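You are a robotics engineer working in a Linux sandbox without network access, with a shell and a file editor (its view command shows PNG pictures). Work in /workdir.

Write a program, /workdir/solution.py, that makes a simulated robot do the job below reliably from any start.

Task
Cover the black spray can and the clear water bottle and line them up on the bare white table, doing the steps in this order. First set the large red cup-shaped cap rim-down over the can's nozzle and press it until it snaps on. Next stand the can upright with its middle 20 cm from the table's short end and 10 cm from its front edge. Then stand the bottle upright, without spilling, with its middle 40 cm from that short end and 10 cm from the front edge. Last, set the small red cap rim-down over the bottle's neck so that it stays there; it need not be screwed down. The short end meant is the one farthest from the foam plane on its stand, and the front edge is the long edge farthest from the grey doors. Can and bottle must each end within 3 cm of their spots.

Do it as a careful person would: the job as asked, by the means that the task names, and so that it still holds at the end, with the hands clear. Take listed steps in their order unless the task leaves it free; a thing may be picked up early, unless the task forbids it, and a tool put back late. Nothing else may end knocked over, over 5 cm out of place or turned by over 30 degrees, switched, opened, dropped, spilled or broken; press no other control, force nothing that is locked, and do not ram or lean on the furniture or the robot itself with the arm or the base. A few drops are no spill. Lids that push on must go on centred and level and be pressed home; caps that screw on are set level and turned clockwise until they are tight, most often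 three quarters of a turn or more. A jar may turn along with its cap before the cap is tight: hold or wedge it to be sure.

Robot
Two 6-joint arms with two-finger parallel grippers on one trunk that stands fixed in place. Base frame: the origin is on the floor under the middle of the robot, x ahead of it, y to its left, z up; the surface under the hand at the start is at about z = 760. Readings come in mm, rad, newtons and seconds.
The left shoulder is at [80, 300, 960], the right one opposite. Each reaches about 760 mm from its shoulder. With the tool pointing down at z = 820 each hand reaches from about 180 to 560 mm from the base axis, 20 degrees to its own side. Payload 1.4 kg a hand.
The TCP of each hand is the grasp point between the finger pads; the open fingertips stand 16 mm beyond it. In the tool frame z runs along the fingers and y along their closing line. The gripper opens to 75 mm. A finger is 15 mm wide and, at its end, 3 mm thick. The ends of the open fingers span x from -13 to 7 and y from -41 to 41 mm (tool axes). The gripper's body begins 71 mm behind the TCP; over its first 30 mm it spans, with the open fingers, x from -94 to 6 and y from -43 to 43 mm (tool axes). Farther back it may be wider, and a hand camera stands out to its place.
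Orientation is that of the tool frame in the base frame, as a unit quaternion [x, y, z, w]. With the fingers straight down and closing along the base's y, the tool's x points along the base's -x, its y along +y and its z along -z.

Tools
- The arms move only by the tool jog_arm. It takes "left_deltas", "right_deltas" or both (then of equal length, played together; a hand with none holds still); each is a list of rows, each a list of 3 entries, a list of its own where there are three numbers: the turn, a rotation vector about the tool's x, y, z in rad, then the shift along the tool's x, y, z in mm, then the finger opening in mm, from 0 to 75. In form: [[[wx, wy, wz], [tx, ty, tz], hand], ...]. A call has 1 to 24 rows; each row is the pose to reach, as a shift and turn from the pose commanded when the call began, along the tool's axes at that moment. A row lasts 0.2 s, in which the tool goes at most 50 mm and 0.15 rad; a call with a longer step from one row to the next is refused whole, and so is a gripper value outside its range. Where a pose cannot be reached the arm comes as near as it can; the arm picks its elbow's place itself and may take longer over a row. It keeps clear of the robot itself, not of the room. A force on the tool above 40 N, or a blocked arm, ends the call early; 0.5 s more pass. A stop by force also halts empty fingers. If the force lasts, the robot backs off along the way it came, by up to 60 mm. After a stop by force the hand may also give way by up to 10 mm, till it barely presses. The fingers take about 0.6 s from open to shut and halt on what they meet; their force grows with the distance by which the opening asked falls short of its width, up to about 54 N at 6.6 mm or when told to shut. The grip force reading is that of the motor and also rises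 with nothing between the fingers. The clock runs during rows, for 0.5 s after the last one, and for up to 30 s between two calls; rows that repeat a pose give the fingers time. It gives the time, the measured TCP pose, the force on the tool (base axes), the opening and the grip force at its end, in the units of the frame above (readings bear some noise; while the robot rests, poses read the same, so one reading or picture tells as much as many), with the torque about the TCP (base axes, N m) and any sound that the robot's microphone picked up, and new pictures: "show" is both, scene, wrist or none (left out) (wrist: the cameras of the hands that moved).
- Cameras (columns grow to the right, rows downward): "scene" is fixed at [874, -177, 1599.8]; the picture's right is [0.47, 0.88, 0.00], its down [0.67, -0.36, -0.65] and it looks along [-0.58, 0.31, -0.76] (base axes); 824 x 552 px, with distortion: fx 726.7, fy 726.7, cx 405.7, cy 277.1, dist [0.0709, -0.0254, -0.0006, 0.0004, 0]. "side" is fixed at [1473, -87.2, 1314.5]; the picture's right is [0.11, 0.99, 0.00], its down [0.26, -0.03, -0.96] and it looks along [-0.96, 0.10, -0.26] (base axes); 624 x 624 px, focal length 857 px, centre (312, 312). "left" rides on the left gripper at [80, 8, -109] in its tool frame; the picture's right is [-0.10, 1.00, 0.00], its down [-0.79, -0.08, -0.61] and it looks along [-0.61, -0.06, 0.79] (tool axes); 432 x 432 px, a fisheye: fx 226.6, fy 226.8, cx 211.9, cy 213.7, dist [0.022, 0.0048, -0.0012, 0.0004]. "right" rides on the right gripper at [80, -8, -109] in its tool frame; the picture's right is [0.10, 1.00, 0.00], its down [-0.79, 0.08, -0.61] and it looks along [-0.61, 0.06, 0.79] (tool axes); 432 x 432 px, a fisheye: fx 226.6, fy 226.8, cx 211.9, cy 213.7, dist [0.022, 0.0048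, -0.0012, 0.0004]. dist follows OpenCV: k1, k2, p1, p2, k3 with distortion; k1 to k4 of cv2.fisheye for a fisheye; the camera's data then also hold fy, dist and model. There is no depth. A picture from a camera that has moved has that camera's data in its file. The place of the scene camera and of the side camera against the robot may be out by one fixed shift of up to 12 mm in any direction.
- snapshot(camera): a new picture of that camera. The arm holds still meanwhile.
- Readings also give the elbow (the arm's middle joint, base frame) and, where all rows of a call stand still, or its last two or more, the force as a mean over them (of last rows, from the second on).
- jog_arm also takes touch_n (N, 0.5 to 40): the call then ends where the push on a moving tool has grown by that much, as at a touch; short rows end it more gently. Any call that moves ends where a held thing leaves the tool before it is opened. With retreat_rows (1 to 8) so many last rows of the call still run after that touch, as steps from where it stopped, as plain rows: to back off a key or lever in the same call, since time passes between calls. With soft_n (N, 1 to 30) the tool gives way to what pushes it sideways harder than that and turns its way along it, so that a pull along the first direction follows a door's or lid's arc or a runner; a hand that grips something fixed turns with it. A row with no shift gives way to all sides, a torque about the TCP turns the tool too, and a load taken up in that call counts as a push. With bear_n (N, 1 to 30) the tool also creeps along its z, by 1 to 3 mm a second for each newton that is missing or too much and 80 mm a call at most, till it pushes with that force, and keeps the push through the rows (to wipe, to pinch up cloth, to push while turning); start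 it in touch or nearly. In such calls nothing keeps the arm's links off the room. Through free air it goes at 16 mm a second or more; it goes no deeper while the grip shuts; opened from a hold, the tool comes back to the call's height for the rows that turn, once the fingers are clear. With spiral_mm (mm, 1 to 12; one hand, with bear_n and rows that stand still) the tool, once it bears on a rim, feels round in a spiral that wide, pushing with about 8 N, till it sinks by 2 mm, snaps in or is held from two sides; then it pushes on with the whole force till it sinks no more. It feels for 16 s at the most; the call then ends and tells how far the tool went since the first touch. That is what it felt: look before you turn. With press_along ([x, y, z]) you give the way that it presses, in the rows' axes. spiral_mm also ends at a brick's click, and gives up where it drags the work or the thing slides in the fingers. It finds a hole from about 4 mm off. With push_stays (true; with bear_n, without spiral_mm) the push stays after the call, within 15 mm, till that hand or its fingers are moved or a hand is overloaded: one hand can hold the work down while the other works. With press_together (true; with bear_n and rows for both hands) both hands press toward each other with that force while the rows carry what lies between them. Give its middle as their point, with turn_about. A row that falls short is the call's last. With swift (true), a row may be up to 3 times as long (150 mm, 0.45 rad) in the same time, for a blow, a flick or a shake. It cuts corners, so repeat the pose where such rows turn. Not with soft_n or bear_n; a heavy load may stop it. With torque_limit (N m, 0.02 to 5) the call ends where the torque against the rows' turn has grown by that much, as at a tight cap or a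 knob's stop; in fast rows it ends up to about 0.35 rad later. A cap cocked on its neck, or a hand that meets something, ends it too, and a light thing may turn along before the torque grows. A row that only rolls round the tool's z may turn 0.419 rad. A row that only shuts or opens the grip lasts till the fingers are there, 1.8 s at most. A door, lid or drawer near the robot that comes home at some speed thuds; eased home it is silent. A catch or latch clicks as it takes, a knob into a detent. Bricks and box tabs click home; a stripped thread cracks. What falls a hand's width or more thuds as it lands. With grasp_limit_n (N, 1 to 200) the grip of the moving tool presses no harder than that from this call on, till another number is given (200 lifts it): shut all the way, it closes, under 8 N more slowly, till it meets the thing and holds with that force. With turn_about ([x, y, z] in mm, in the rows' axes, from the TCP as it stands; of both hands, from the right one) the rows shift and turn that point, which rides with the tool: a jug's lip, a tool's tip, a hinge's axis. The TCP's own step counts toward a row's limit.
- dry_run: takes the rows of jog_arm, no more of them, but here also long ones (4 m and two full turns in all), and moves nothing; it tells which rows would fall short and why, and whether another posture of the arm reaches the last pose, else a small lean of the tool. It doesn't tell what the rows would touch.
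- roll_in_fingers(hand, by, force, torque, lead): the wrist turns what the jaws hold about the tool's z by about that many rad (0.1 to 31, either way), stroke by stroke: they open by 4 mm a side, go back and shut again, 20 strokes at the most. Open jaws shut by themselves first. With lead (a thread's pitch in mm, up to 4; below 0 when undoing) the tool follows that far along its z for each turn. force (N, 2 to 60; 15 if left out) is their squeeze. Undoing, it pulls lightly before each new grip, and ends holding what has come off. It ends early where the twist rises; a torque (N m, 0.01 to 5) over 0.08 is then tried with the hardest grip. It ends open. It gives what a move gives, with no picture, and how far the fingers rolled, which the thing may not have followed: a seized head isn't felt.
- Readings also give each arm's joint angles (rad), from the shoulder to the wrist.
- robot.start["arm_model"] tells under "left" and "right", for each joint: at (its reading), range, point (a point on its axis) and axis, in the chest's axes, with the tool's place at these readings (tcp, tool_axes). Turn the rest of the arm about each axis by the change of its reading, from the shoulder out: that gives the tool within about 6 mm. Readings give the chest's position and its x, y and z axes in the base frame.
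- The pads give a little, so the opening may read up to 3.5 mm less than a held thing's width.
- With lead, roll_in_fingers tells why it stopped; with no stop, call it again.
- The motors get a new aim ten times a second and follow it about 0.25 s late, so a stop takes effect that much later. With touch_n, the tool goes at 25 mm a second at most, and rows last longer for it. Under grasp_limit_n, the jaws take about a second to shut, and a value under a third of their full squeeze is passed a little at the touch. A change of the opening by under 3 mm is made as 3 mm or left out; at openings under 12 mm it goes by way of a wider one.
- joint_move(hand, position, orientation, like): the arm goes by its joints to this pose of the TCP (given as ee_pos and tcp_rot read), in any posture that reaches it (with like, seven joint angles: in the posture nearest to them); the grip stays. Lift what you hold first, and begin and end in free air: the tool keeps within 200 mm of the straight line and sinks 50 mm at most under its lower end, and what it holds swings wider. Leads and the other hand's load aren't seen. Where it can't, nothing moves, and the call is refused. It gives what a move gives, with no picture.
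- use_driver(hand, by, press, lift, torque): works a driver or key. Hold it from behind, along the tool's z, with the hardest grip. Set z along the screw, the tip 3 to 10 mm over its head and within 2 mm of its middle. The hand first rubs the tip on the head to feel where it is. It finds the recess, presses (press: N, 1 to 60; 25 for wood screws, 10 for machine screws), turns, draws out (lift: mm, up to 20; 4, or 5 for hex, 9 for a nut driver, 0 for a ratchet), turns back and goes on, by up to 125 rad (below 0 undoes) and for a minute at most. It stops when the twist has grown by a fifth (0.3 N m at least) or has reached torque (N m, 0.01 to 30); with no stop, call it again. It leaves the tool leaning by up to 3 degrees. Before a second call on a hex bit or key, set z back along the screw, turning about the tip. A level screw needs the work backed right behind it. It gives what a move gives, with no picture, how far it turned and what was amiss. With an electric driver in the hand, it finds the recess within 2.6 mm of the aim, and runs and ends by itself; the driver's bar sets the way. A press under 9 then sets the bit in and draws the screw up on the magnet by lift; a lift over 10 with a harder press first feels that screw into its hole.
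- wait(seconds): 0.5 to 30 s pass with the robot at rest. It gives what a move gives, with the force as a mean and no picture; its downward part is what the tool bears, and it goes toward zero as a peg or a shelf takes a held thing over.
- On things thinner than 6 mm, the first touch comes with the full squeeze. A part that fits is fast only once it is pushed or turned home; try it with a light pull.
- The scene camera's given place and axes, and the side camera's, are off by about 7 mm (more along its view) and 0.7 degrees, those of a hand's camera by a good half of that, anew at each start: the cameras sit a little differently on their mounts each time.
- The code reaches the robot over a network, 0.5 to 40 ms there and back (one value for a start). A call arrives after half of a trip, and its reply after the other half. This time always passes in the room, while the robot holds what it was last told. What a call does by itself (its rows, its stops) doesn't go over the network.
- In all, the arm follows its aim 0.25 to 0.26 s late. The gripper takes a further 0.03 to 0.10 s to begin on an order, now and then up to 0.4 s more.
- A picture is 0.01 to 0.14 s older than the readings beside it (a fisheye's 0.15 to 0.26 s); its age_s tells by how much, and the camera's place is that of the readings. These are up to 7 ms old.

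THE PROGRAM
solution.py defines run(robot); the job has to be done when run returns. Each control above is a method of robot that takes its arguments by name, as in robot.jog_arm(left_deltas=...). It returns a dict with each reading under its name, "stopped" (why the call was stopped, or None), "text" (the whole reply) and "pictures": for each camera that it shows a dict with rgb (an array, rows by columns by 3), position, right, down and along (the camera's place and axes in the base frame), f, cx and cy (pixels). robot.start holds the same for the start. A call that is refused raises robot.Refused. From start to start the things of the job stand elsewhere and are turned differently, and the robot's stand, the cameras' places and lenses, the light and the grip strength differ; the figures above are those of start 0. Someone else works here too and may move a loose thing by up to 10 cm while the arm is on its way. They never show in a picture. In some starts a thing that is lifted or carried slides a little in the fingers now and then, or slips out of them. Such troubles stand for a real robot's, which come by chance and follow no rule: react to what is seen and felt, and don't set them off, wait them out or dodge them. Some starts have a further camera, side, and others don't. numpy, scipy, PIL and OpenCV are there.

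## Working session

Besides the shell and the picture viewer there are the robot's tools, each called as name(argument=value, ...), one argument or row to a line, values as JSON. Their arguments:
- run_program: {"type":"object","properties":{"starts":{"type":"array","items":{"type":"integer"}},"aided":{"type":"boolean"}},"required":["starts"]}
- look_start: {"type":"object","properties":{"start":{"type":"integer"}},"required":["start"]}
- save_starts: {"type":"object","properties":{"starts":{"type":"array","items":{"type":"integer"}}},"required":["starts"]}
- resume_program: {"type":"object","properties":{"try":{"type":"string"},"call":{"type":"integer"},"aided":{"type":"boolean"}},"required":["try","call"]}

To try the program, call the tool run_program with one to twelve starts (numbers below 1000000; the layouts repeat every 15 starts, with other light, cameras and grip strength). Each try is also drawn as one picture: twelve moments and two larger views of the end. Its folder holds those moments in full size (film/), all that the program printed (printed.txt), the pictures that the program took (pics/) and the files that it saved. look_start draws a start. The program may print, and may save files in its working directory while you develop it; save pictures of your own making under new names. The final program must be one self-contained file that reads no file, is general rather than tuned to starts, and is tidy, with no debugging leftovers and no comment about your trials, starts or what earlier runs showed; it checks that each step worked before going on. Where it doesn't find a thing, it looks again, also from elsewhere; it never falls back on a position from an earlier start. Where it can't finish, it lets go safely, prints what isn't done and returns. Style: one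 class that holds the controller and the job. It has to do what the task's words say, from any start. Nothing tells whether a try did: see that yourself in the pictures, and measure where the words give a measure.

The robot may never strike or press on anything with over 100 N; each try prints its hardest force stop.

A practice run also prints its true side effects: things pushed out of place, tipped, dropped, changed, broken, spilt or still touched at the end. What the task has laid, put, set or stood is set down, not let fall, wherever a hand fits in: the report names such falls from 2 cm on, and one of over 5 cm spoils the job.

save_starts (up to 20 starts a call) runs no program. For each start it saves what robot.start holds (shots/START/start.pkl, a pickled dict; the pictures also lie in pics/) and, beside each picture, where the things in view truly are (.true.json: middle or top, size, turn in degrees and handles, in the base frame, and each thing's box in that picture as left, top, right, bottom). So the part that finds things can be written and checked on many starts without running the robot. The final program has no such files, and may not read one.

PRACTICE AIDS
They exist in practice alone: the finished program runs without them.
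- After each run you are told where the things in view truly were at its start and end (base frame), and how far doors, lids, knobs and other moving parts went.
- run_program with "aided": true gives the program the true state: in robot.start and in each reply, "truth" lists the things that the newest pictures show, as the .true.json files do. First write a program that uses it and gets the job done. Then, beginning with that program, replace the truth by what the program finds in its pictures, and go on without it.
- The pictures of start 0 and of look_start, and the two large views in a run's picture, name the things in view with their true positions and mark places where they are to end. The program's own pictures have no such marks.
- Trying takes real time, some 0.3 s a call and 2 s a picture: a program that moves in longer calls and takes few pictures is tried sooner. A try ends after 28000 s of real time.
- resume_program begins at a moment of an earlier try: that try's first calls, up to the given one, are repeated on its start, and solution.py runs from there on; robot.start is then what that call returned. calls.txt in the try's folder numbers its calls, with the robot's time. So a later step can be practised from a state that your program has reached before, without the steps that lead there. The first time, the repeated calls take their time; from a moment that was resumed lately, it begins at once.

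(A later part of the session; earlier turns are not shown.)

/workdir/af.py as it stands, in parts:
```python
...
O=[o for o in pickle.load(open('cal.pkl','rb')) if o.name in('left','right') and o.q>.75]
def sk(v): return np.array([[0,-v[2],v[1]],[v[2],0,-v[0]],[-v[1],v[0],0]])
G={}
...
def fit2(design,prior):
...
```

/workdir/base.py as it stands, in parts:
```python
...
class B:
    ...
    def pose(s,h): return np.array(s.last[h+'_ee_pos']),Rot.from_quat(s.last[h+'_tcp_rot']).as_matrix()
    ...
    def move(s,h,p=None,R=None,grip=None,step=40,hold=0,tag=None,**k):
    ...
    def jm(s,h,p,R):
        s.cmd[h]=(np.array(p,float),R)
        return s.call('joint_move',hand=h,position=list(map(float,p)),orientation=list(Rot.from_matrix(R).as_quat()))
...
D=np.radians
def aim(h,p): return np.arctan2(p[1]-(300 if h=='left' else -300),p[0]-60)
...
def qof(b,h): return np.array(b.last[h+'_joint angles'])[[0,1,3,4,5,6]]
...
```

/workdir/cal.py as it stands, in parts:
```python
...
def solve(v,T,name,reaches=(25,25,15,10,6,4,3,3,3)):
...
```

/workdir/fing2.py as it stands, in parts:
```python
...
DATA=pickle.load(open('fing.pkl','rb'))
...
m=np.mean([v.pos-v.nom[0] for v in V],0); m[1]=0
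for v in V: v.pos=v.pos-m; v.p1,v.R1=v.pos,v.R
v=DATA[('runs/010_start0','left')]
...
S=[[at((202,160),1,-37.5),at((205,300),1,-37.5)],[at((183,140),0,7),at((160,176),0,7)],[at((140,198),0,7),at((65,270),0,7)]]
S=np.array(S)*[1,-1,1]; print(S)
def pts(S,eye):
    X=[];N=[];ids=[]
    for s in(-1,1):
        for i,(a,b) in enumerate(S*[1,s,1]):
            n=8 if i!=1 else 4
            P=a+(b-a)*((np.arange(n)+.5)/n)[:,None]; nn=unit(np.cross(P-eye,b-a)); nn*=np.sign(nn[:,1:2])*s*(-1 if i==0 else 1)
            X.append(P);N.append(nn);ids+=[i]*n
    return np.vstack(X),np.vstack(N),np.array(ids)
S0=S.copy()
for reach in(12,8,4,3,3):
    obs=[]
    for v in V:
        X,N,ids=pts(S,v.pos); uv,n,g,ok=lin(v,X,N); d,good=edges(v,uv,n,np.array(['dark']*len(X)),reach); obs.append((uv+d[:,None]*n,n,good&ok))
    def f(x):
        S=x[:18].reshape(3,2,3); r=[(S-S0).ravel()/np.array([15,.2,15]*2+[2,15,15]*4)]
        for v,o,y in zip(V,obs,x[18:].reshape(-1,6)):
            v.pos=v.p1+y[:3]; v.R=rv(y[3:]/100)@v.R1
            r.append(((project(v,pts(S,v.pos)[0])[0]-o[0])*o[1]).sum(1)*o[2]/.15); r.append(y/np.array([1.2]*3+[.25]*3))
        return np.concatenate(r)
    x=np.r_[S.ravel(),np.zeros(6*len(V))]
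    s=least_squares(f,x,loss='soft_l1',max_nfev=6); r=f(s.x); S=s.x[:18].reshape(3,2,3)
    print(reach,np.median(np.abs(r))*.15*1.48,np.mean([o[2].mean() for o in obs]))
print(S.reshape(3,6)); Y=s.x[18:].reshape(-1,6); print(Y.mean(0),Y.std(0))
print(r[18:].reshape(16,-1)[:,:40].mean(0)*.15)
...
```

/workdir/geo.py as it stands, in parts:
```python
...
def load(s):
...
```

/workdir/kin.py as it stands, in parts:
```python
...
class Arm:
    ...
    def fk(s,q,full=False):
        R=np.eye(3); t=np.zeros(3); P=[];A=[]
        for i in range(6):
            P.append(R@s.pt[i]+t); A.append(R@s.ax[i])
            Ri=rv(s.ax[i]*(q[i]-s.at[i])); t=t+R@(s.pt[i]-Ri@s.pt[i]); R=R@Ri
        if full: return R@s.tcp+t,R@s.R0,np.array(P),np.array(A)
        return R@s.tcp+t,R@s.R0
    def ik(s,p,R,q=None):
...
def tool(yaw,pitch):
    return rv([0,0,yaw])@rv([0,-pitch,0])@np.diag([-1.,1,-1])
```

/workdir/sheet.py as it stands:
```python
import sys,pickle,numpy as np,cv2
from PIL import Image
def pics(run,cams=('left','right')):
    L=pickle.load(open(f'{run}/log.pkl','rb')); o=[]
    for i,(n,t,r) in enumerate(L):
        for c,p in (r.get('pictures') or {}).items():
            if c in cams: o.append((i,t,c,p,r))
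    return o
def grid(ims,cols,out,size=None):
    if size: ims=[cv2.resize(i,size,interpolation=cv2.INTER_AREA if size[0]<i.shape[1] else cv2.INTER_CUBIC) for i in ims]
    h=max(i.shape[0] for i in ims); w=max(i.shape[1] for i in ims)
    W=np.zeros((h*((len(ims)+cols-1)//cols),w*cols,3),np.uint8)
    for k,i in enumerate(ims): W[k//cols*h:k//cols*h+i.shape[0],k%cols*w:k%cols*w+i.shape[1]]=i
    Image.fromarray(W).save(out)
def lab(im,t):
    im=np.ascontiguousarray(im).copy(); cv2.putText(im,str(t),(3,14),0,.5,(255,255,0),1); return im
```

View /workdir/v/f.png

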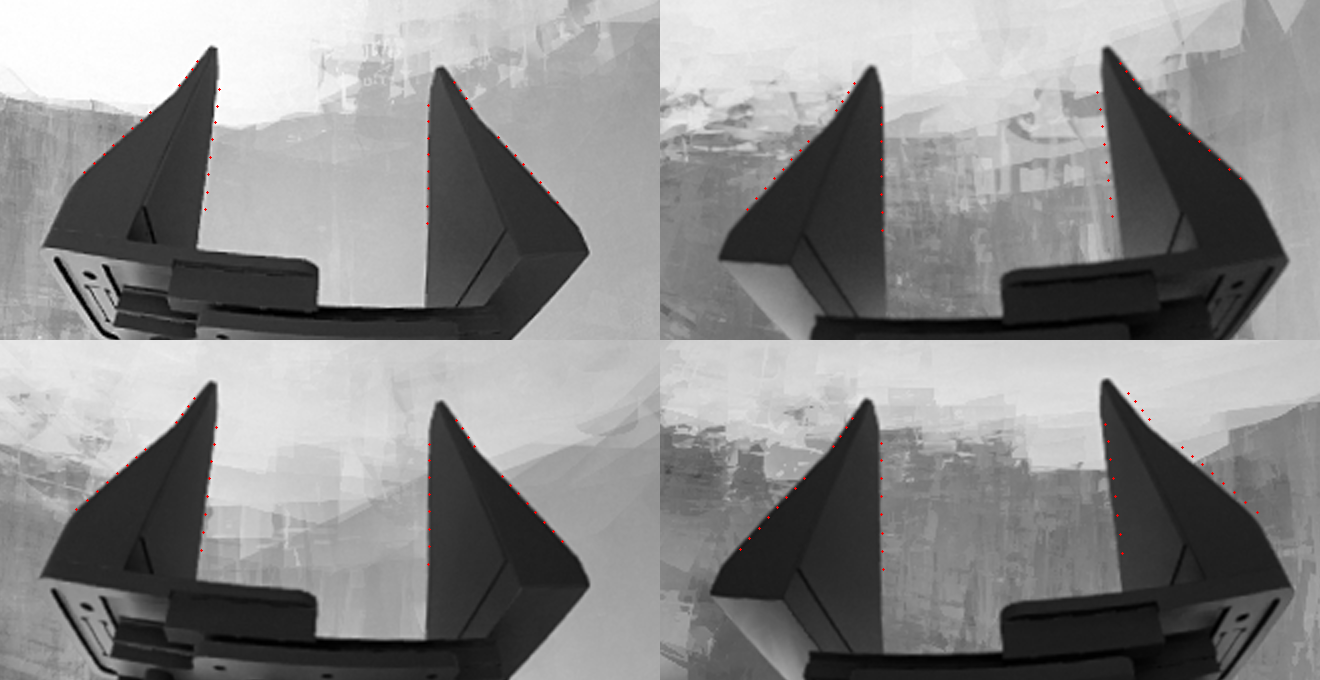

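```bash
cd /workdir && python - <<'EOF'
s=open('fing2.py').read()
s=s.replace("S=np.array(S)*[1,-1,1]; print(S)","S=np.array(S); S=np.array([S,S*[1,-1,1]])\nfor k,v in DATA.items(): v.sg=1 if k[1]=='left' else -1")
s=s.replace("def pts(S,eye):","def pts(S,v):\n    eye=v.pos").replace("pts(S,v.pos)","pts(S,v)")
s=s.replace("for s in(-1,1):\n        for i,(a,b) in enumerate(S*[1,s,1]):","for F in S*[1,v.sg,1]:\n        s=np.sign(F[0,0,1])\n        for i,(a,b) in enumerate(F):")
s=s.replace("x[:18].reshape(3,2,3)","x[:36].reshape(2,3,2,3)").replace("x[18:]","x[36:]").replace("r[18:]","r[36:]").replace("np.array([15,.2,15]*2+[2,15,15]*4)","np.array(([15,.2,15]*2+[3,15,15]*4)*2)").replace("S.reshape(3,6)","S.reshape(6,6)")
s=s.replace("s=least_squares(f,x,loss='soft_l1',max_nfev=6); r=f(s.x);","""for it in range(4):
        r=f(x); J=np.array([(f(x+e*1e-3)-r)/1e-3 for e in np.eye(len(x))]).T; w=1/np.sqrt(1+(r/(3*(it>0)+100*(it==0)))**2); w[:36]=1
        x=x-np.linalg.solve((J.T*w)@J,(J.T*w)@r)
    s=NS(x=x); r=f(s.x);""")
s=s.replace("(12,8,4,3,3)","(12,5,3)")
s+="\nprint(Y)\n"
open('fing2.py','w').write(s)
EOF
python fing2.py; python - <<'EOF'
import sys; sys.path.insert(0,'/workdir')
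from af import *
for o in O[:8]+O[30:34]:
    h=o.name; p=np.array(o.r[h+'_ee_pos']); R=Rot.from_quat(o.r[h+'_tcp_rot']).as_matrix()
    print(h,R.T@(o.v.pos0-p),(R.T@o.v.R0)[:,2]*100,(R.T@o.v.R0)[:,0]*100)
EOF
```

```text
12 0.1484707289945387 1.0
5 0.18720382591756052 0.8812499999999999
3 0.10144176587879142 0.7265625
[[-30.98 -37.37 -40.75 -18.96 -37.62   7.8 ]
 [  5.19 -45.74  -8.27   7.45 -38.75  19.68]
 [  5.04 -53.79 -26.25   7.95 -53.74 -35.57]
 [-49.51  37.48 -31.18   3.23  37.52  19.23]
 [  7.31  43.94  -7.15   7.52  40.13   9.4 ]
 [  9.85  49.96 -36.58   7.62  57.25 -37.11]]
[ 0.01 -0.36 -0.03 -0.03 -0.    0.02] [1.1  1.02 1.46 0.2  0.16 0.11]
[ 2.19  1.23  0.73  0.3  -0.01 -0.08  0.12  0.41  0.03 -0.07  0.04 -0.01 -0.03 -0.01  0.01 -0.1   0.01  0.    0.    0.    0.    0.   -0.03  0.07 -0.03  0.    0.    0.    0.   -0.04  0.06
 -0.03  0.    0.2  -0.32 -0.08  0.06  0.1   0.15 -0.17]
[-0.56  0.07  0.02  0.14  0.08  0.12] [1.75 2.03 4.93 0.21 0.29 0.26]
[[-0.89 -0.23  0.89  0.19 -0.18 -0.05]
 [-1.09  1.57  1.29 -0.15  0.11 -0.03]
 [ 0.41  0.49 -0.87 -0.17 -0.15 -0.05]
 [-0.06 -1.78 -2.89  0.28 -0.29 -0.08]
 [ 2.49 -1.22  1.86  0.16 -0.07 -0.02]
 [-2.07 -0.57 -2.36  0.08 -0.13 -0.17]
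 [-0.32  0.23  1.21 -0.31 -0.06  0.18]
 [ 0.53  1.15  1.46 -0.4   0.19  0.24]
 [-0.54 -1.88  0.77  0.27  0.29 -0.1 ]
 [-0.73 -1.25 -0.52  0.03 -0.03 -0.06]
 [ 1.71 -0.05 -0.71 -0.25  0.04  0.07]
 [ 0.68 -1.43 -1.83  0.04  0.09  0.09]
 [-1.13  0.03 -0.61 -0.27 -0.18  0.14]
 [ 0.24  0.74  2.21 -0.    0.11 -0.03]
 [ 0.97 -0.16 -0.14  0.1   0.19 -0.03]
 [-0.09 -1.41 -0.17 -0.09  0.07  0.14]]
right [  81.29   -8.04 -109.35] [-61.02   5.91  79.  ] [ 9.67 99.53  0.02]
left [  81.76    7.71 -108.24] [-61.01  -6.15  78.99] [-9.84 99.51  0.15]
left [  81.55    6.37 -110.14] [-61.1   -5.85  78.95] [-9.79 99.52 -0.21]
left [  82.04    6.19 -110.19] [-61.    -5.85  79.03] [-9.65 99.53 -0.08]
left [  81.97    6.2  -110.2 ] [-60.95  -5.8   79.06] [-9.66 99.53 -0.14]
left [  82.51    7.8  -110.  ] [-61.09  -5.94  78.95] [-9.66 99.53  0.02]
left [  82.33    7.64 -109.14] [-61.05  -5.83  78.99] [-9.57 99.54 -0.04]
left [  82.15    6.02 -109.77] [-61.02  -5.78  79.01] [-9.59 99.54 -0.13]
right [  80.57   -7.16 -110.06] [-61.01   6.03  79.  ] [ 9.79 99.52 -0.04]
right [  80.84   -7.35 -109.97] [-61.04   6.06  78.98] [ 9.91 99.51  0.02]
right [  81.38   -7.57 -109.63] [-61.03   6.15  78.98] [10.06 99.49  0.02]
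right [  81.4    -8.04 -109.75] [-61.12   5.98  78.92] [ 9.68 99.53 -0.04]
```

```bash
cd /workdir && cat > af5.py <<'EOF'
from af import *
T3=np.eye(6)[:,:3]
jo=[.008,.008,.01,.04,.025,.045]; fl=[.002,.002,.01]
def des(e): return np.c_[e.M,e.J,(e.J*e.tau)[:,1:4],T3,np.r_[-sk(e.c-e.P[0]),np.eye(3)]]
it={k:iter(g) for k,g in G.items()}
for o in O:
    e=next(it[o.run,o.name]); e.o=o; h=o.name
    e.ee=np.array(o.r[h+'_ee_pos']); e.Re=Rot.from_quat(o.r[h+'_tcp_rot']).as_matrix(); e.h=h
E=[e for g in G.values() for e in g]
for k,g in G.items():
    a=np.array([e.R.T@(e.ee-e.p) for e in g]); b=np.array([e.R.T@(e.o.v.pos0-e.p) for e in g]); c=np.array([e.R.T@(e.o.v.pos0-e.ee) for e in g])
    print(k[1],a.mean(0),a.std(0),b.mean(0),b.std(0),c.mean(0),c.std(0))
print(E[5].o.r[E[5].h+'_joint angles'],E[5].ee,E[5].o.r[E[5].h+'_tcp_rot'],E[5].o.v.pos0)
for name,f in dict(cam=lambda e,m:e.o.v.pos0,ee=lambda e,m:e.ee+e.Re@m,fk=lambda e,m:e.p+e.R@m,mix=lambda e,m:(e.p+e.ee)/2+e.R@m,mix3=lambda e,m:((e.p+e.ee)+2*e.R@m+e.o.v.pos0)/3).items():
    for e in E: e.y[:3]=e.o.v.pos-f(e,np.array([80,8 if e.h=='left' else -8,-109]))
    print(name); fit2(des,mp+jo+fl+[10]*3+[.02]*3)
EOF
python af5.py
```

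```text
right [ 0.03 -0.05  0.04] [0.39 0.24 0.29] [  80.93   -7.65 -109.96] [0.29 0.39 0.32] [  80.9    -7.6  -109.99] [0.27 0.29 0.28]
left [ 0.02  0.01 -0.03] [0.3  0.29 0.17] [  82.07    6.88 -109.82] [0.36 0.51 0.63] [  82.05    6.87 -109.8 ] [0.24 0.58 0.68]
right [-0.09 -0.04  0.07] [0.31 0.24 0.15] [  79.31   -7.31 -108.65] [0.21 0.33 0.24] [  79.4    -7.27 -108.72] [0.25 0.39 0.29]
left [-0.03  0.07 -0.04] [0.38 0.22 0.23] [  80.28    9.95 -108.25] [0.73 0.35 0.41] [  80.3     9.87 -108.21] [0.7  0.34 0.4 ]
right [0.01 0.12 0.01] [0.29 0.25 0.2 ] [  80.18   -6.62 -109.34] [0.28 0.2  0.28] [  80.17   -6.74 -109.34] [0.32 0.18 0.21]
left [-0.01  0.1  -0.01] [0.37 0.25 0.2 ] [  81.77    9.69 -109.38] [0.49 0.55 0.63] [  81.78    9.59 -109.37] [0.53 0.51 0.57]
right [ 0.14  0.17 -0.01] [0.24 0.19 0.19] [  80.67   -8.29 -109.7 ] [0.24 0.3  0.29] [  80.53   -8.45 -109.7 ] [0.24 0.29 0.23]
left [0.04 0.02 0.06] [0.33 0.25 0.18] [  80.75    6.24 -108.7 ] [0.37 0.23 0.35] [  80.71    6.22 -108.75] [0.41 0.26 0.32]
right [ 0.07 -0.12  0.05] [0.31 0.2  0.14] [  80.28   -6.99 -109.39] [0.34 0.19 0.22] [  80.21   -6.87 -109.43] [0.24 0.21 0.27]
left [-0.07  0.02  0.  ] [0.25 0.26 0.2 ] [  81.71    8.89 -109.32] [0.29 0.44 0.44] [  81.78    8.87 -109.32] [0.28 0.35 0.45]
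right [-0.05 -0.14  0.08] [0.27 0.24 0.16] [  79.37   -8.41 -108.65] [0.28 0.31 0.29] [  79.42   -8.28 -108.73] [0.29 0.27 0.27]
left [-0.05 -0.04  0.04] [0.41 0.27 0.25] [  79.36    8.72 -107.29] [0.6  0.57 0.32] [  79.4     8.76 -107.33] [0.58 0.6  0.39]
right [ 0.04  0.04 -0.04] [0.28 0.25 0.2 ] [  80.63   -8.06 -109.89] [0.28 0.3  0.27] [  80.59   -8.09 -109.85] [0.18 0.36 0.29]
left [ 0.01 -0.05 -0.04] [0.22 0.15 0.24] [  81.44    6.62 -109.54] [0.33 0.34 0.29] [  81.43    6.68 -109.49] [0.23 0.35 0.33]
right [ 0.03  0.1  -0.07] [0.32 0.29 0.21] [  80.07   -7.06 -109.3 ] [0.28 0.21 0.23] [  80.05   -7.16 -109.23] [0.29 0.16 0.2 ]
left [-0.05 -0.02 -0.02] [0.37 0.21 0.23] [  81.13    8.82 -109.6 ] [0.32 0.22 0.36] [  81.18    8.84 -109.58] [0.35 0.28 0.33]
[0.822, -0.627, 0.0, 2.108, 0.677, 1.817, 0.045] [ 275.8 -124.4 1087.5] [-0.278, 0.832, 0.098, 0.47] [ 167.2 -207.3 1080.3]
cam
res [0.85 0.91 0.78 0.08 0.11 0.17] chi [ 4.6   8.01 15.33 25.66]
 mean [ 1.16 -0.44 -5.03 -0.12  0.14  0.04 -0.    0.22 -0.15  0.4  -0.2   0.54  0.05  0.02  0.28  2.94  0.18 -1.96 -0.   -0.85  0.08] 
 std  [3.71 1.37 3.9  0.31 0.2  0.29 0.05 0.35 0.45 2.04 1.22 2.61 0.01 0.04 0.16 8.47 3.3  2.38 0.17 0.23 0.33]
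ee
res [0.87 0.9  0.8  0.08 0.11 0.18] chi [ 4.41  7.86 15.4  25.42]
 mean [ 1.35 -0.46 -5.39 -0.12  0.14  0.04 -0.    0.24 -0.15  0.4  -0.2   0.56  0.04  0.02  0.28  2.71  0.53 -2.46  0.   -0.85  0.08] 
 std  [3.69 1.42 3.88 0.31 0.2  0.29 0.05 0.36 0.46 2.06 1.23 2.62 0.01 0.04 0.15 8.7  3.08 2.22 0.17 0.22 0.33]
fk
res [0.9  0.95 0.8  0.08 0.11 0.17] chi [ 4.51  8.4  16.07 26.91]
 mean [ 1.38 -0.43 -5.26 -0.12  0.14  0.04 -0.01  0.23 -0.12  0.38 -0.2   0.56  0.04  0.02  0.29  2.66  0.45 -2.28 -0.   -0.85  0.08] 
 std  [3.61 1.44 3.85 0.32 0.2  0.3  0.05 0.36 0.49 2.07 1.23 2.62 0.01 0.05 0.15 8.72 3.09 2.27 0.17 0.23 0.33]
mix
res [0.9  0.93 0.81 0.08 0.11 0.17] chi [ 4.34  7.83 15.64 25.89]
 mean [ 1.35 -0.46 -5.35 -0.12  0.14  0.04 -0.    0.23 -0.14  0.39 -0.2   0.56  0.04  0.02  0.29  2.68  0.48 -2.39 -0.   -0.85  0.08] 
 std  [3.63 1.43 3.85 0.32 0.2  0.29 0.05 0.36 0.48 2.07 1.23 2.62 0.01 0.05 0.15 8.72 3.07 2.28 0.17 0.23 0.33]
mix3
res [0.84 0.93 0.77 0.08 0.12 0.17] chi [ 4.41  7.82 15.32 25.81]
 mean [ 1.29 -0.45 -5.24 -0.12  0.14  0.04 -0.    0.23 -0.14  0.39 -0.2   0.55  0.04  0.02  0.29  2.77  0.38 -2.25 -0.   -0.85  0.08] 
 std  [3.66 1.41 3.86 0.32 0.2  0.29 0.05 0.35 0.47 2.06 1.23 2.62 0.01 0.05 0.16 8.62 3.12 2.3  0.17 0.23 0.33]
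```

```bash
cd /workdir && python - <<'EOF'
s=open('fing2.py').read()
s=s.replace("np.array(([15,.2,15]*2+[3,15,15]*4)*2)","np.array(([3,3,.01]*2+[1,5,.01]*4)*2)")
s=s.replace("S=np.array(S); S=","S=np.array([[[-11,37.5,10],[-32,37.5,-26]],[[7,41,11],[7,44.5,-7]],[[7,48,-18],[7,61,-44]]]); S=").replace("S=np.array([S,S*[1,-1,1]])","S=np.array([S*[1,-1,1],S])")
s=s.replace("for v in V: v.pos=v.pos-m; v.p1,v.R1=v.pos,v.R","""for k,v in DATA.items():
    sg=1 if k[1]=='left' else -1; v.pos=v.pos-np.array([1.16,-.6*sg,-5.03]); v.p1,v.R1=v.pos,v.R""")
s=s.replace("print(Y)","")
open('fing2.py','w').write(s)
EOF
python fing2.py
```

```text
12 0.0884207253002505 1.0
5 0.0876885250836252 1.0
3 0.08451979708039353 1.0
[[ -9.18 -36.09  10.   -37.75 -36.99 -26.  ]
 [  7.33 -39.64  11.     7.4  -42.77  -7.  ]
 [  6.85 -47.27 -18.     6.77 -58.25 -44.  ]
 [ -9.73  37.15  10.   -38.94  38.4  -26.  ]
 [  8.01  40.12  11.     7.74  43.49  -7.  ]
 [  7.32  47.53 -18.     6.7   59.   -44.  ]]
[-0.1  -0.38 -0.12 -0.09 -0.01  0.03] [1.15 1.04 1.5  0.19 0.14 0.14]
[ 0.24 -0.07 -0.12 -0.07 -0.08 -0.01  0.06  0.08 -0.01  0.01  0.01 -0.01 -0.01 -0.    0.02  0.01 -0.01  0.01  0.01 -0.01  0.27 -0.08 -0.13 -0.14 -0.01  0.01  0.    0.1  -0.    0.   -0.02
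  0.01  0.04 -0.05 -0.   -0.01  0.01 -0.    0.    0.01]
[-0.59  0.16 -0.03  0.14  0.1   0.15] [1.64 2.04 4.68 0.2  0.28 0.27]
```

View /workdir/v/f.png

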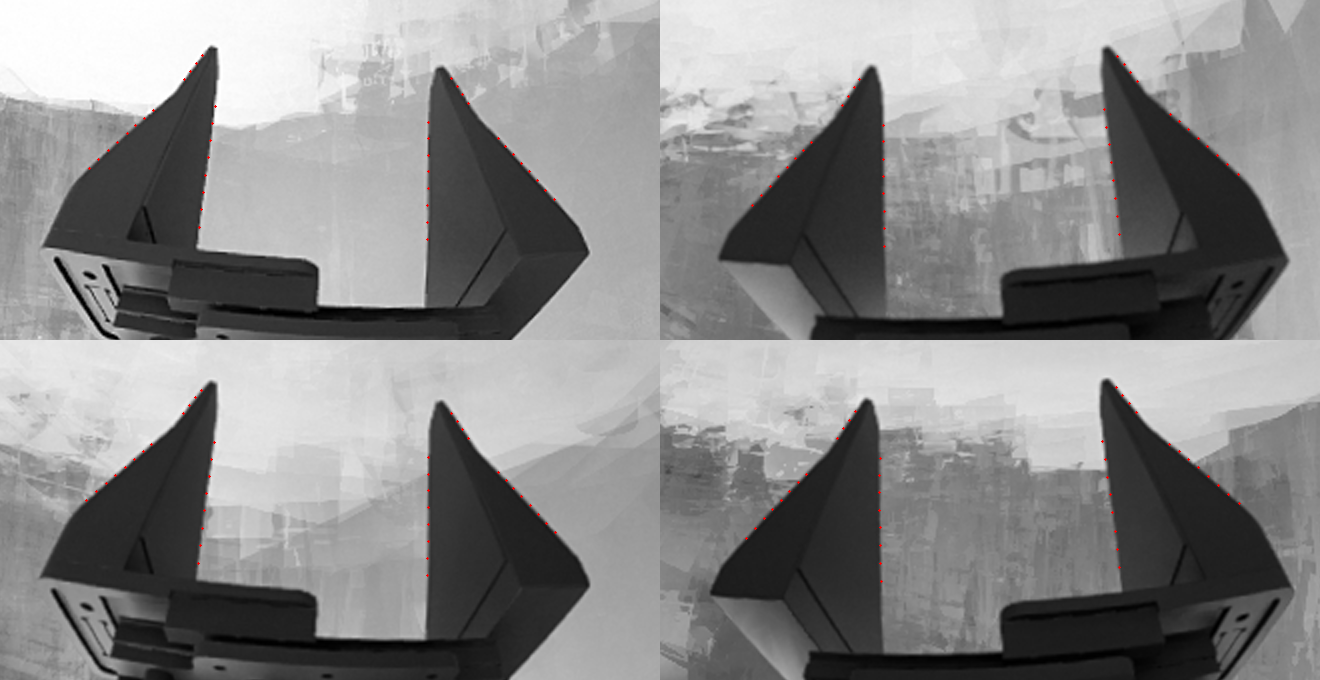

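```bash
cd /workdir
cp exp.py exp_cal.py; cat > exp.py <<'EOF'
def run(robot):
    b=B(robot); h='left'; a=b.arm[h]
    b.move(h,b.cmd[h][0]+[0,0,60],tool(0,D(5))); b.move(h,[330,b.cmd[h][0][1],1070],tool(0,D(25)))
    p=np.array([400,150,1060.]); R=tool(aim(h,p),D(35))
    b.jm(h,p,R); q0,e=a.ik(p,R,qof(b,h)); out=[]
    sc=np.array([1,2,2,1.5,1.5,1.5])
    def go(u,hold=2):
        q=q0+u*sc; b.move(h,*a.fk(q),hold=hold); out.append((b.last['t'],q,qof(b,h),b.pose(h)[0]))
    seq=list(np.arange(0,.02,.001))+[.02]*4+list(np.arange(.02,-.02,-.002))+[-.02]*4+[0.02,.02,.02,-.02,-.02,-.02,.06,.06,.06,0,0,0]
    for u in seq: go(u)
    robot.wait(seconds=5); go(0)
    pickle.dump(out,open('out.pkl','wb'))
EOF
cat kin.py base.py exp.py > solution.py
```

```text
(no output)
```

run_program(
  starts=[0,3,4],
  aided=true,
)

```text
start 0: the program ran to its end; ended at 78 s after 65 calls; force stops 0; side effects: none; picture: runs/011_start0/film.png
truly, at the start (base frame, mm): spray can middle [506.0, 103.0, 849.0], turned 165.0 degrees; work table top [825.0, -513.0, 760.0], turned -90.0 degrees; water bottle middle [610.0, 18.0, 881.0], turned 0.0 degrees; lid middle [420.0, -61.0, 771.0], turned -90.0 degrees; lid middle [460.0, 329.0, 786.0], turned -90.0 degrees; glue spreader middle [560.0, -71.0, 762.0], turned -94.0 degrees; tablet leg middle [636.0, -489.0, 806.0], turned to -0.1 degrees (shut -45.0, open 0.0); tablet middle [636.0, -528.0, 826.0], turned 0.0 degrees
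truly, at the end (base frame, mm): spray can middle [506.0, 103.0, 849.0], turned 165.0 degrees; work table top [825.0, -513.0, 760.0], turned -90.0 degrees; water bottle middle [610.0, 18.0, 881.0], turned 0.0 degrees; lid middle [420.0, -61.0, 771.0], turned -90.0 degrees; glue spreader middle [560.0, -71.0, 762.0], turned -94.0 degrees; tablet leg middle [636.0, -489.0, 806.0], turned to -0.1 degrees (shut -45.0, open 0.0); lid middle [460.0, 329.0, 786.0], turned -90.0 degrees; tablet middle [636.0, -528.0, 826.0], turned 0.0 degrees
truly, parts that move: tablet leg turns from -45 (shut) to 0 (open) degrees: -0.1 at the start, -0.1 to -0.1 on the way, -0.1 at the end

start 3: the program ran to its end; ended at 80 s after 65 calls; force stops 0; side effects: none; picture: runs/011_start3/film.png
truly, at the start (base frame, mm): spray can middle [556.0, 62.0, 849.0], turned 106.0 degrees; work table top [725.0, -613.0, 760.0], turned -90.0 degrees; water bottle middle [615.0, -159.0, 881.0], turned 52.0 degrees; lid middle [397.0, -240.0, 771.0], turned -90.0 degrees; lid middle [437.0, 150.0, 786.0], turned -90.0 degrees; glue spreader middle [537.0, -250.0, 762.0], turned -94.0 degrees; tablet leg middle [536.0, -589.0, 806.0], turned to -0.1 degrees (shut -45.0, open 0.0); tablet middle [536.0, -628.0, 826.0], turned 0.0 degrees
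truly, at the end (base frame, mm): spray can middle [556.0, 62.0, 849.0], turned 106.0 degrees; work table top [725.0, -613.0, 760.0], turned -90.0 degrees; water bottle middle [615.0, -159.0, 881.0], turned 52.0 degrees; lid middle [397.0, -240.0, 771.0], turned -90.0 degrees; glue spreader middle [537.0, -250.0, 762.0], turned -94.0 degrees; lid middle [437.0, 150.0, 786.0], turned -90.0 degrees; tablet leg middle [536.0, -589.0, 806.0], turned to -0.1 degrees (shut -45.0, open 0.0); tablet middle [536.0, -628.0, 826.0], turned 0.0 degrees
truly, parts that move: tablet leg turns from -45 (shut) to 0 (open) degrees: -0.1 at the start, -0.1 to -0.1 on the way, -0.1 at the end

start 4: the program ran to its end; ended at 78 s after 65 calls; force stops 0; side effects: none; picture: runs/011_start4/film.png
truly, at the start (base frame, mm): spray can middle [650.0, 66.0, 849.0], turned -85.0 degrees; work table top [825.0, -563.0, 760.0], turned -90.0 degrees; water bottle middle [710.0, -66.0, 881.0], turned 129.0 degrees; lid middle [596.0, -190.0, 771.0], turned -90.0 degrees; lid middle [636.0, 200.0, 786.0], turned -90.0 degrees; tablet wake button middle [539.0, -584.0, 830.0], slid to -0.0 (shut 0.0, open 2.0); tablet leg middle [636.0, -539.0, 806.0], turned to -0.1 degrees (shut -45.0, open 0.0); tablet middle [636.0, -578.0, 826.0], turned 0.0 degrees; glue spreader middle [736.0, -200.0, 762.0], turned -94.0 degrees
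truly, at the end (base frame, mm): spray can middle [650.0, 66.0, 849.0], turned -85.0 degrees; work table top [825.0, -563.0, 760.0], turned -90.0 degrees; water bottle middle [710.0, -66.0, 881.0], turned 129.0 degrees; lid middle [596.0, -190.0, 771.0], turned -90.0 degrees; tablet wake button middle [539.0, -584.0, 830.0], slid to -0.0 (shut 0.0, open 2.0); tablet leg middle [636.0, -539.0, 806.0], turned to -0.1 degrees (shut -45.0, open 0.0); lid middle [636.0, 200.0, 786.0], turned -90.0 degrees; tablet middle [636.0, -578.0, 826.0], turned 0.0 degrees; glue spreader middle [736.0, -200.0, 762.0], turned -94.0 degrees
truly, parts that move: tablet wake button slides from 0 (shut) to 2 (open) mm: -0 at the start, -0 to -0 on the way, -0 at the end; tablet leg turns from -45 (shut) to 0 (open) degrees: -0.1 at the start, -0.1 to -0.1 on the way, -0.1 at the end
```

```bash
cd /workdir && python -c "import matplotlib" ; cat > plot.py <<'EOF'
import numpy as np,cv2
def plot(series,w=420,h=260,title='',ylim=None):
    im=np.full((h,w,3),255,np.uint8); cols=[(200,0,0),(0,130,0),(0,0,220),(0,0,0),(200,120,0),(150,0,150)]
    S=[(np.arange(len(s)),np.array(s)) if not isinstance(s,tuple) else (np.array(s[0]),np.array(s[1])) for s in series]
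    x0=min(s[0].min() for s in S);x1=max(s[0].max() for s in S);y0,y1=ylim or (min(s[1].min() for s in S),max(s[1].max() for s in S))
    f=lambda x,y:(int(40+(x-x0)/(x1-x0+1e-9)*(w-50)),int(h-20-(y-y0)/(y1-y0+1e-9)*(h-40)))
    for y in np.linspace(y0,y1,5): cv2.line(im,f(x0,y),f(x1,y),(220,220,220)); cv2.putText(im,f'{y:.3g}',(0,f(0,y)[1]+4),0,.35,(0,0,0))
    for x in np.linspace(x0,x1,5): cv2.putText(im,f'{x:.3g}',(f(x,0)[0]-12,h-5),0,.35,(0,0,0))
    for (x,y),c in zip(S,cols*5):
        for a,b in zip(x,y): cv2.circle(im,f(a,b),2,c,-1)
    cv2.putText(im,title,(50,12),0,.45,(0,0,0)); return im
EOF
python - <<'EOF'
import pickle,sys; sys.path.insert(0,'/workdir')
from plot import *; from sheet import grid
O=[pickle.load(open(f'/workdir/runs/011_start{s}/out.pkl','rb')) for s in(0,3,4)]
ims=[]
for j in range(6):
    ims.append(plot([[1000*(o[2][j]-R[0][1][j]) for o in R] for R in O]+[[1000*(o[1][j]-O[0][0][1][j]) for o in O[0]]],title=f'j{j+1}',w=520,h=330,ylim=(-60,60) if j else(-30,30)))
grid(ims,3,'/workdir/v/f.png')
for R in O: print(np.array([1000*(o[1]-o[2]) for o in R])[[0,19,20,23,43,44,47,48,50,51,53,54,56,57,59,60]].round().T.astype(int))
EOF
```

```text
[[  2   4   3   3  -3  -5  -5   5   5  -4  -4   5   5   1   2   2]
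 [  7   7   7   5 -10 -10 -10   5   5 -10 -10   7   7  -5  -5  -5]
 [ -5  -2   0   0  -5  -5  -3   7   7  -3  -3   6   6 -19 -18 -18]
 [ -3   9   6   6  -4  -7  -7   1   1  -8  -8   5   5  -1  -1  -1]
 [  4   2   4   4  -2  -5  -5   6   6  -5  -5   6   6  -3  -3  -3]
 [  0   1   2   2  -6  -9  -9   6   6  -4  -4   4   4  -2  -2  -2]]
[[  2   2   3   3  -5  -5  -4   3   3  -2  -2   7   7  -3  -3  -3]
 [  6   5   4   4 -10 -10 -10   7   7 -10 -10   5   5  -5  -5  -5]
 [ -7   5   5   3  -6  -7  -5   9   9  -7  -5  12  12  -9  -9  -9]
 [ -4   5   3   3  -7  -7  -7   5   5  -3  -3   4   4  -3  -3  -3]
 [  2   4   2   2  -8  -5  -5   8   8  -2  -2   6   6  -5  -5  -3]
 [ -2   6   2   2  -6  -2  -2   4   4  -6  -6   6   6  -7  -7  -7]]
[[  2   2   3   3  -2  -2  -2   1   1  -4  -4   0   0  -1  -1  -1]
 [  7   3   5   5 -10 -14 -12   9   9 -22 -21   9   9 -10 -10 -10]
 [ -9   5   5   5  -3  -3  -3   0   0   2   4  -2  -2 -11 -11  -9]
 [ -3   5   5   5  -2  -5  -5  10  10  -1  -1  14  14  -1  -1  -1]
 [  0   2   4   4  -2  -2  -2   6   6  -7  -7   3   3  -3  -3  -3]
 [ -3   3   4   4  -6  -2  -2   4   4  -7  -7   1   1  -3  -3  -3]]Traceback (most recent call last):
  File "<string>", line 1, in <module>
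    import matplotlib
ModuleNotFoundError: No module named 'matplotlib'
```

View /workdir/v/f.png

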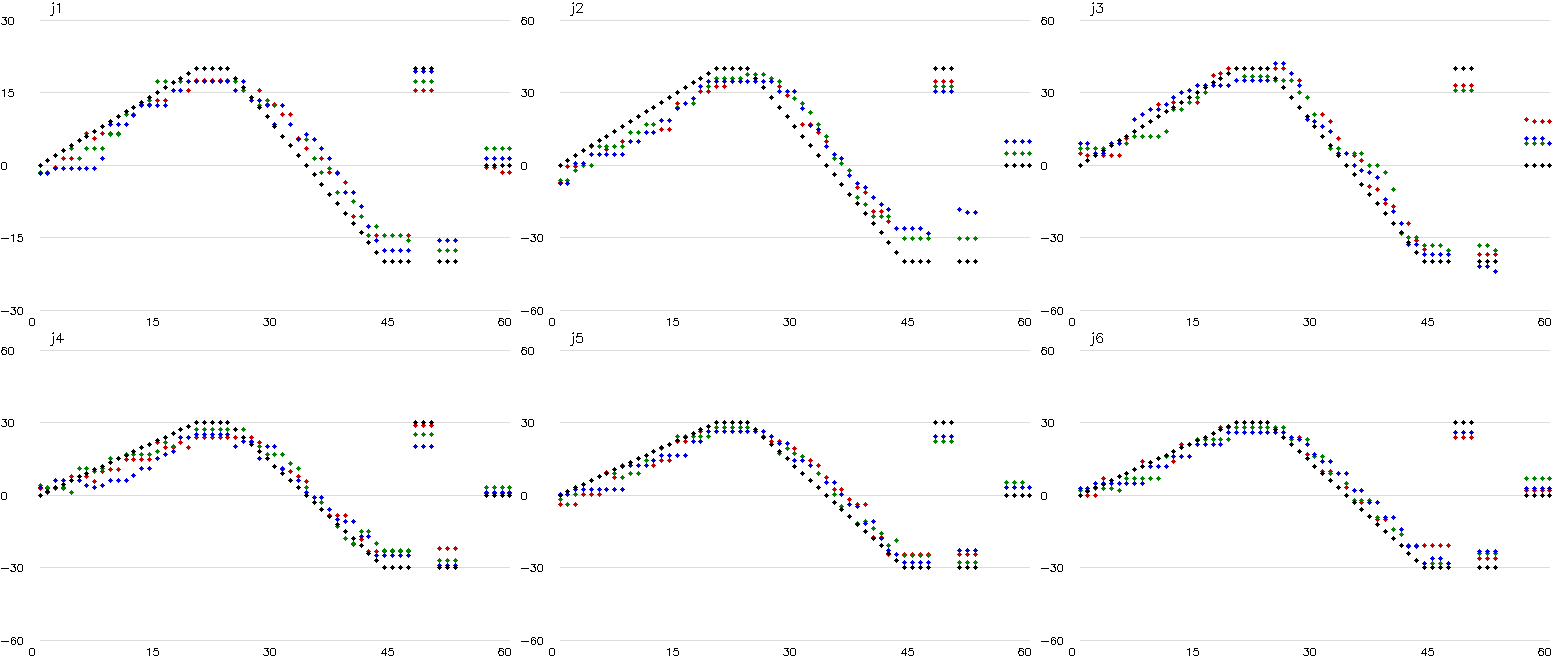

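```bash
cd /workdir && python - <<'EOF'
import pickle,numpy as np,kin
np.set_printoptions(precision=1,suppress=True,linewidth=190)
R=pickle.load(open('/workdir/runs/011_start4/out.pkl','rb'))
a=kin.Arm(pickle.load(open('shots/4/start.pkl','rb'))['arm_model']['left'])
p0=a.fk(R[0][1])[0]
for o in R[:34]: print(round(o[0],1),1000*(o[1]-R[0][1]),1000*(o[2]-R[0][1].round(3)),'cmd',a.fk(o[1])[0]-p0,'ee',o[3]-p0,'fk',a.fk(o[2])[0]-o[3])
EOF
```

```text
4.8 [0. 0. 0. 0. 0. 0.] [-2. -7.  9.  3.  0.  3.] cmd [0. 0. 0.] ee [-2.6  1.6 -1.3] fk [0.2 0.  0.5]
5.9 [1.  2.  2.  1.5 1.5 1.5] [-2. -7.  9.  1.  0.  3.] cmd [-0.5  0.  -1.5] ee [-2.1  1.3 -1. ] fk [0.1 0.2 0.4]
7.0 [2. 4. 4. 3. 3. 3.] [-1.  1.  5.  6.  2.  5.] cmd [-1.   0.  -3.1] ee [-2.1  0.9 -3.2] fk [0.3 0.3 0.7]
8.1 [3.  6.  6.  4.5 4.5 4.5] [-1.  1.  5.  6.  2.  5.] cmd [-1.5  0.1 -4.6] ee [-2.   0.8 -3.2] fk [0.2 0.4 0.7]
9.2 [4. 8. 8. 6. 6. 6.] [-1.  5.  9.  6.  2.  5.] cmd [-2.   0.1 -6.2] ee [-2.   1.1 -5.3] fk [-0.   0.2  0. ]
10.3 [ 5.  10.  10.   7.5  7.5  7.5] [-1.  5.  9.  6.  2.  5.] cmd [-2.6  0.1 -7.7] ee [-2.1  1.1 -5.4] fk [0.1 0.2 0.1]
11.4 [ 6. 12. 12.  9.  9.  9.] [-1.  5. 12.  4.  2.  5.] cmd [-3.1  0.2 -9.2] ee [-2.4  1.1 -6.6] fk [0.3 0.2 0.5]
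12.5 [ 7.  14.  14.  10.5 10.5 10.5] [-1.  5. 19.  3.  2.  5.] cmd [ -3.6   0.2 -10.7] ee [-3.2  1.4 -8.7] fk [0.2 0.3 0.3]
13.6 [ 8. 16. 16. 12. 12. 12.] [ 1.  5. 21.  4.  2.  5.] cmd [ -4.2   0.2 -12.2] ee [-3.8  1.3 -9.4] fk [ 0.  -0.   0.2]
14.7 [ 9.  18.  18.  13.5 13.5 13.5] [ 8. 10. 23.  6. 12. 12.] cmd [ -4.7   0.3 -13.7] ee [ -4.3  -0.1 -11.8] fk [-0.3  0.4  0. ]
15.8 [10. 20. 20. 15. 15. 15.] [ 8. 10. 23.  6. 12. 12.] cmd [ -5.3   0.3 -15.3] ee [ -4.3  -0.2 -11.9] fk [-0.3  0.5  0.1]
16.9 [11.  22.  22.  16.5 16.5 16.5] [ 8. 14. 25.  6. 12. 12.] cmd [ -5.8   0.4 -16.7] ee [ -4.8  -0.3 -13.5] fk [ 0.2  0.6 -0.4]
18.0 [12. 24. 24. 18. 18. 18.] [10. 14. 28.  8. 14. 16.] cmd [ -6.4   0.4 -18.2] ee [ -5.4   0.2 -14.7] fk [-0.3  0.  -0.4]
19.1 [13.  26.  26.  19.5 19.5 19.5] [12. 19. 30. 11. 16. 16.] cmd [ -7.    0.5 -19.7] ee [ -6.4   0.4 -17.4] fk [-0.1 -0.3 -0.3]
20.2 [14. 28. 28. 21. 21. 21.] [12. 19. 31. 11. 16. 16.] cmd [ -7.5   0.6 -21.2] ee [ -7.1   0.3 -18.5] fk [ 0.5 -0.1  0.4]
21.4 [15.  30.  30.  22.5 22.5 22.5] [12. 24. 33. 15. 16. 21.] cmd [ -8.1   0.6 -22.7] ee [ -7.5   0.4 -21. ] fk [-0.  -0.1  0.2]
22.4 [16. 32. 32. 24. 24. 24.] [12. 26. 33. 17. 16. 21.] cmd [ -8.7   0.7 -24.2] ee [ -7.5   0.4 -21.6] fk [-0.3  0.1 -0.1]
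23.6 [17.  34.  34.  25.5 25.5 25.5] [15. 28. 33. 18. 22. 21.] cmd [ -9.3   0.8 -25.6] ee [ -8.    0.6 -22.5] fk [ 0.1 -0.2  0.1]
24.6 [18. 36. 36. 27. 27. 27.] [15. 33. 33. 24. 22. 21.] cmd [ -9.9   0.9 -27.1] ee [ -9.    0.8 -25. ] fk [0.2 0.  0.3]
25.8 [19.  38.  38.  28.5 28.5 28.5] [17. 35. 33. 24. 26. 26.] cmd [-10.5   0.9 -28.5] ee [ -9.    1.  -25.1] fk [ 0.2 -0.5 -0.2]
26.9 [20. 40. 40. 30. 30. 30.] [17. 35. 35. 25. 26. 26.] cmd [-11.1   1.  -30. ] ee [ -9.5   1.  -25.8] fk [ 0.2 -0.2 -0.3]
28.0 [20. 40. 40. 30. 30. 30.] [17. 35. 35. 25. 26. 26.] cmd [-11.1   1.  -30. ] ee [ -9.5   0.9 -25.9] fk [ 0.2 -0.1 -0.2]
29.1 [20. 40. 40. 30. 30. 30.] [17. 35. 35. 25. 26. 26.] cmd [-11.1   1.  -30. ] ee [ -9.6   0.9 -25.9] fk [ 0.3 -0.1 -0.2]
30.2 [20. 40. 40. 30. 30. 30.] [17. 35. 35. 25. 26. 26.] cmd [-11.1   1.  -30. ] ee [ -9.6   0.9 -26. ] fk [ 0.3 -0.1 -0.1]
31.3 [20. 40. 40. 30. 30. 30.] [17. 35. 35. 25. 26. 26.] cmd [-11.1   1.  -30. ] ee [ -9.6   0.9 -26. ] fk [ 0.3 -0.1 -0.1]
32.4 [18. 36. 36. 27. 27. 27.] [15. 35. 42. 20. 26. 26.] cmd [ -9.9   0.9 -27.1] ee [ -9.5   1.2 -27.7] fk [ 0.3  0.3 -0.3]
33.5 [16. 32. 32. 24. 24. 24.] [17. 35. 42. 22. 26. 26.] cmd [ -8.7   0.7 -24.2] ee [ -9.6   1.2 -27.6] fk [-0.3 -0.2 -0.5]
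34.6 [14. 28. 28. 21. 21. 21.] [13. 35. 38. 22. 24. 24.] cmd [ -7.5   0.6 -21.2] ee [ -8.9   1.7 -26.4] fk [ 0.2  0.1 -0.4]
35.7 [12. 24. 24. 18. 18. 18.] [13. 31. 33. 15. 21. 23.] cmd [ -6.4   0.4 -18.2] ee [ -6.8   0.5 -23.6] fk [-0.1 -0.   0.4]
36.8 [10. 20. 20. 15. 15. 15.] [12. 31. 19. 20. 21. 21.] cmd [ -5.3   0.3 -15.3] ee [ -5.5   0.1 -19.5] fk [0.1 0.2 0.5]
37.9 [ 8. 16. 16. 12. 12. 12.] [ 8. 31. 18. 20. 14. 17.] cmd [ -4.2   0.2 -12.2] ee [ -5.4   0.2 -18.5] fk [ 0.4  0.4 -0.2]
39.0 [ 6. 12. 12.  9.  9.  9.] [12. 24. 16. 11. 14. 14.] cmd [-3.1  0.2 -9.2] ee [ -3.7  -1.3 -14.6] fk [-0.2 -0.  -0.2]
40.1 [4. 8. 8. 6. 6. 6.] [ 8. 17. 14.  6. 12. 14.] cmd [-2.   0.1 -6.2] ee [ -2.4  -0.9 -11. ] fk [-0.2  0.2 -0.2]
41.2 [2. 4. 4. 3. 3. 3.] [ 5. 15.  5.  6.  3.  9.] cmd [-1.   0.  -3.1] ee [-1.4 -1.2 -8. ] fk [-0.  -0.2  0.6]
```

```bash
cd /workdir && cat > exp.py <<'EOF'
def run(robot):
    np.set_printoptions(precision=1,suppress=True,linewidth=190)
    b=B(robot); h='left'; a=b.arm[h]
    b.move(h,b.cmd[h][0]+[0,0,60],tool(0,D(5))); b.move(h,[330,b.cmd[h][0][1],1070],tool(0,D(25)))
    p=np.array([400,150,1060.]); R=tool(aim(h,p),D(35))
    b.jm(h,p,R); q0,e=a.ik(p,R,qof(b,h)); p0=a.fk(q0)[0]; q=q0.copy(); f=open('o.txt','w')
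    def go(tag,d,hold=0,**k):
        q[:]+=np.array(d)/1000; b.move(h,*a.fk(q),hold=hold,**k)
        print(tag,round(b.last['t'],1),1000*(q-q0),1000*(qof(b,h)-q0.round(3)),b.pose(h)[0]-p0,file=f)
    go('0',[0]*6)
    for i in range(6): go('tiny',[.1*(-1)**i,0,0,0,0,0])
    for i in range(9): go('j5',[0,0,0,0,2,0])
    for i in range(9): go('j4',[0,0,0,2,0,0])
    for i in range(8): go('j1',[1.5,0,0,0,0,0],hold=2)
    for i in range(8): go('j3',[0,0,3,0,0,0],hold=2)
    for i in range(5): go('j3t',[0,0,3,0,0,0],touch_n=30)
    f.close()
EOF
cat kin.py base.py exp.py > solution.py
```

```text
(no output)
```

run_program(
  starts=[4],
  aided=true,
)

```text
start 4: the program ran to its end; ended at 42 s after 49 calls; force stops 0; side effects: none; picture: runs/012_start4/film.png
truly, at the start (base frame, mm): spray can middle [650.0, 66.0, 849.0], turned -85.0 degrees; work table top [825.0, -563.0, 760.0], turned -90.0 degrees; water bottle middle [710.0, -66.0, 881.0], turned 129.0 degrees; lid middle [596.0, -190.0, 771.0], turned -90.0 degrees; lid middle [636.0, 200.0, 786.0], turned -90.0 degrees; tablet wake button middle [539.0, -584.0, 830.0], slid to -0.0 (shut 0.0, open 2.0); tablet leg middle [636.0, -539.0, 806.0], turned to -0.1 degrees (shut -45.0, open 0.0); tablet middle [636.0, -578.0, 826.0], turned 0.0 degrees; glue spreader middle [736.0, -200.0, 762.0], turned -94.0 degrees
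truly, at the end (base frame, mm): spray can middle [650.0, 66.0, 849.0], turned -85.0 degrees; work table top [825.0, -563.0, 760.0], turned -90.0 degrees; water bottle middle [710.0, -66.0, 881.0], turned 129.0 degrees; lid middle [596.0, -190.0, 771.0], turned -90.0 degrees; tablet leg middle [636.0, -539.0, 806.0], turned to -0.1 degrees (shut -45.0, open 0.0); lid middle [636.0, 200.0, 786.0], turned -90.0 degrees; tablet middle [636.0, -578.0, 826.0], turned 0.0 degrees; glue spreader middle [736.0, -200.0, 762.0], turned -94.0 degrees
truly, parts that move: tablet wake button slides from 0 (shut) to 2 (open) mm: -0 at the start, -0 to -0 on the way, -0 at the end; tablet leg turns from -45 (shut) to 0 (open) degrees: -0.1 at the start, -0.1 to -0.1 on the way, -0.1 at the end
```

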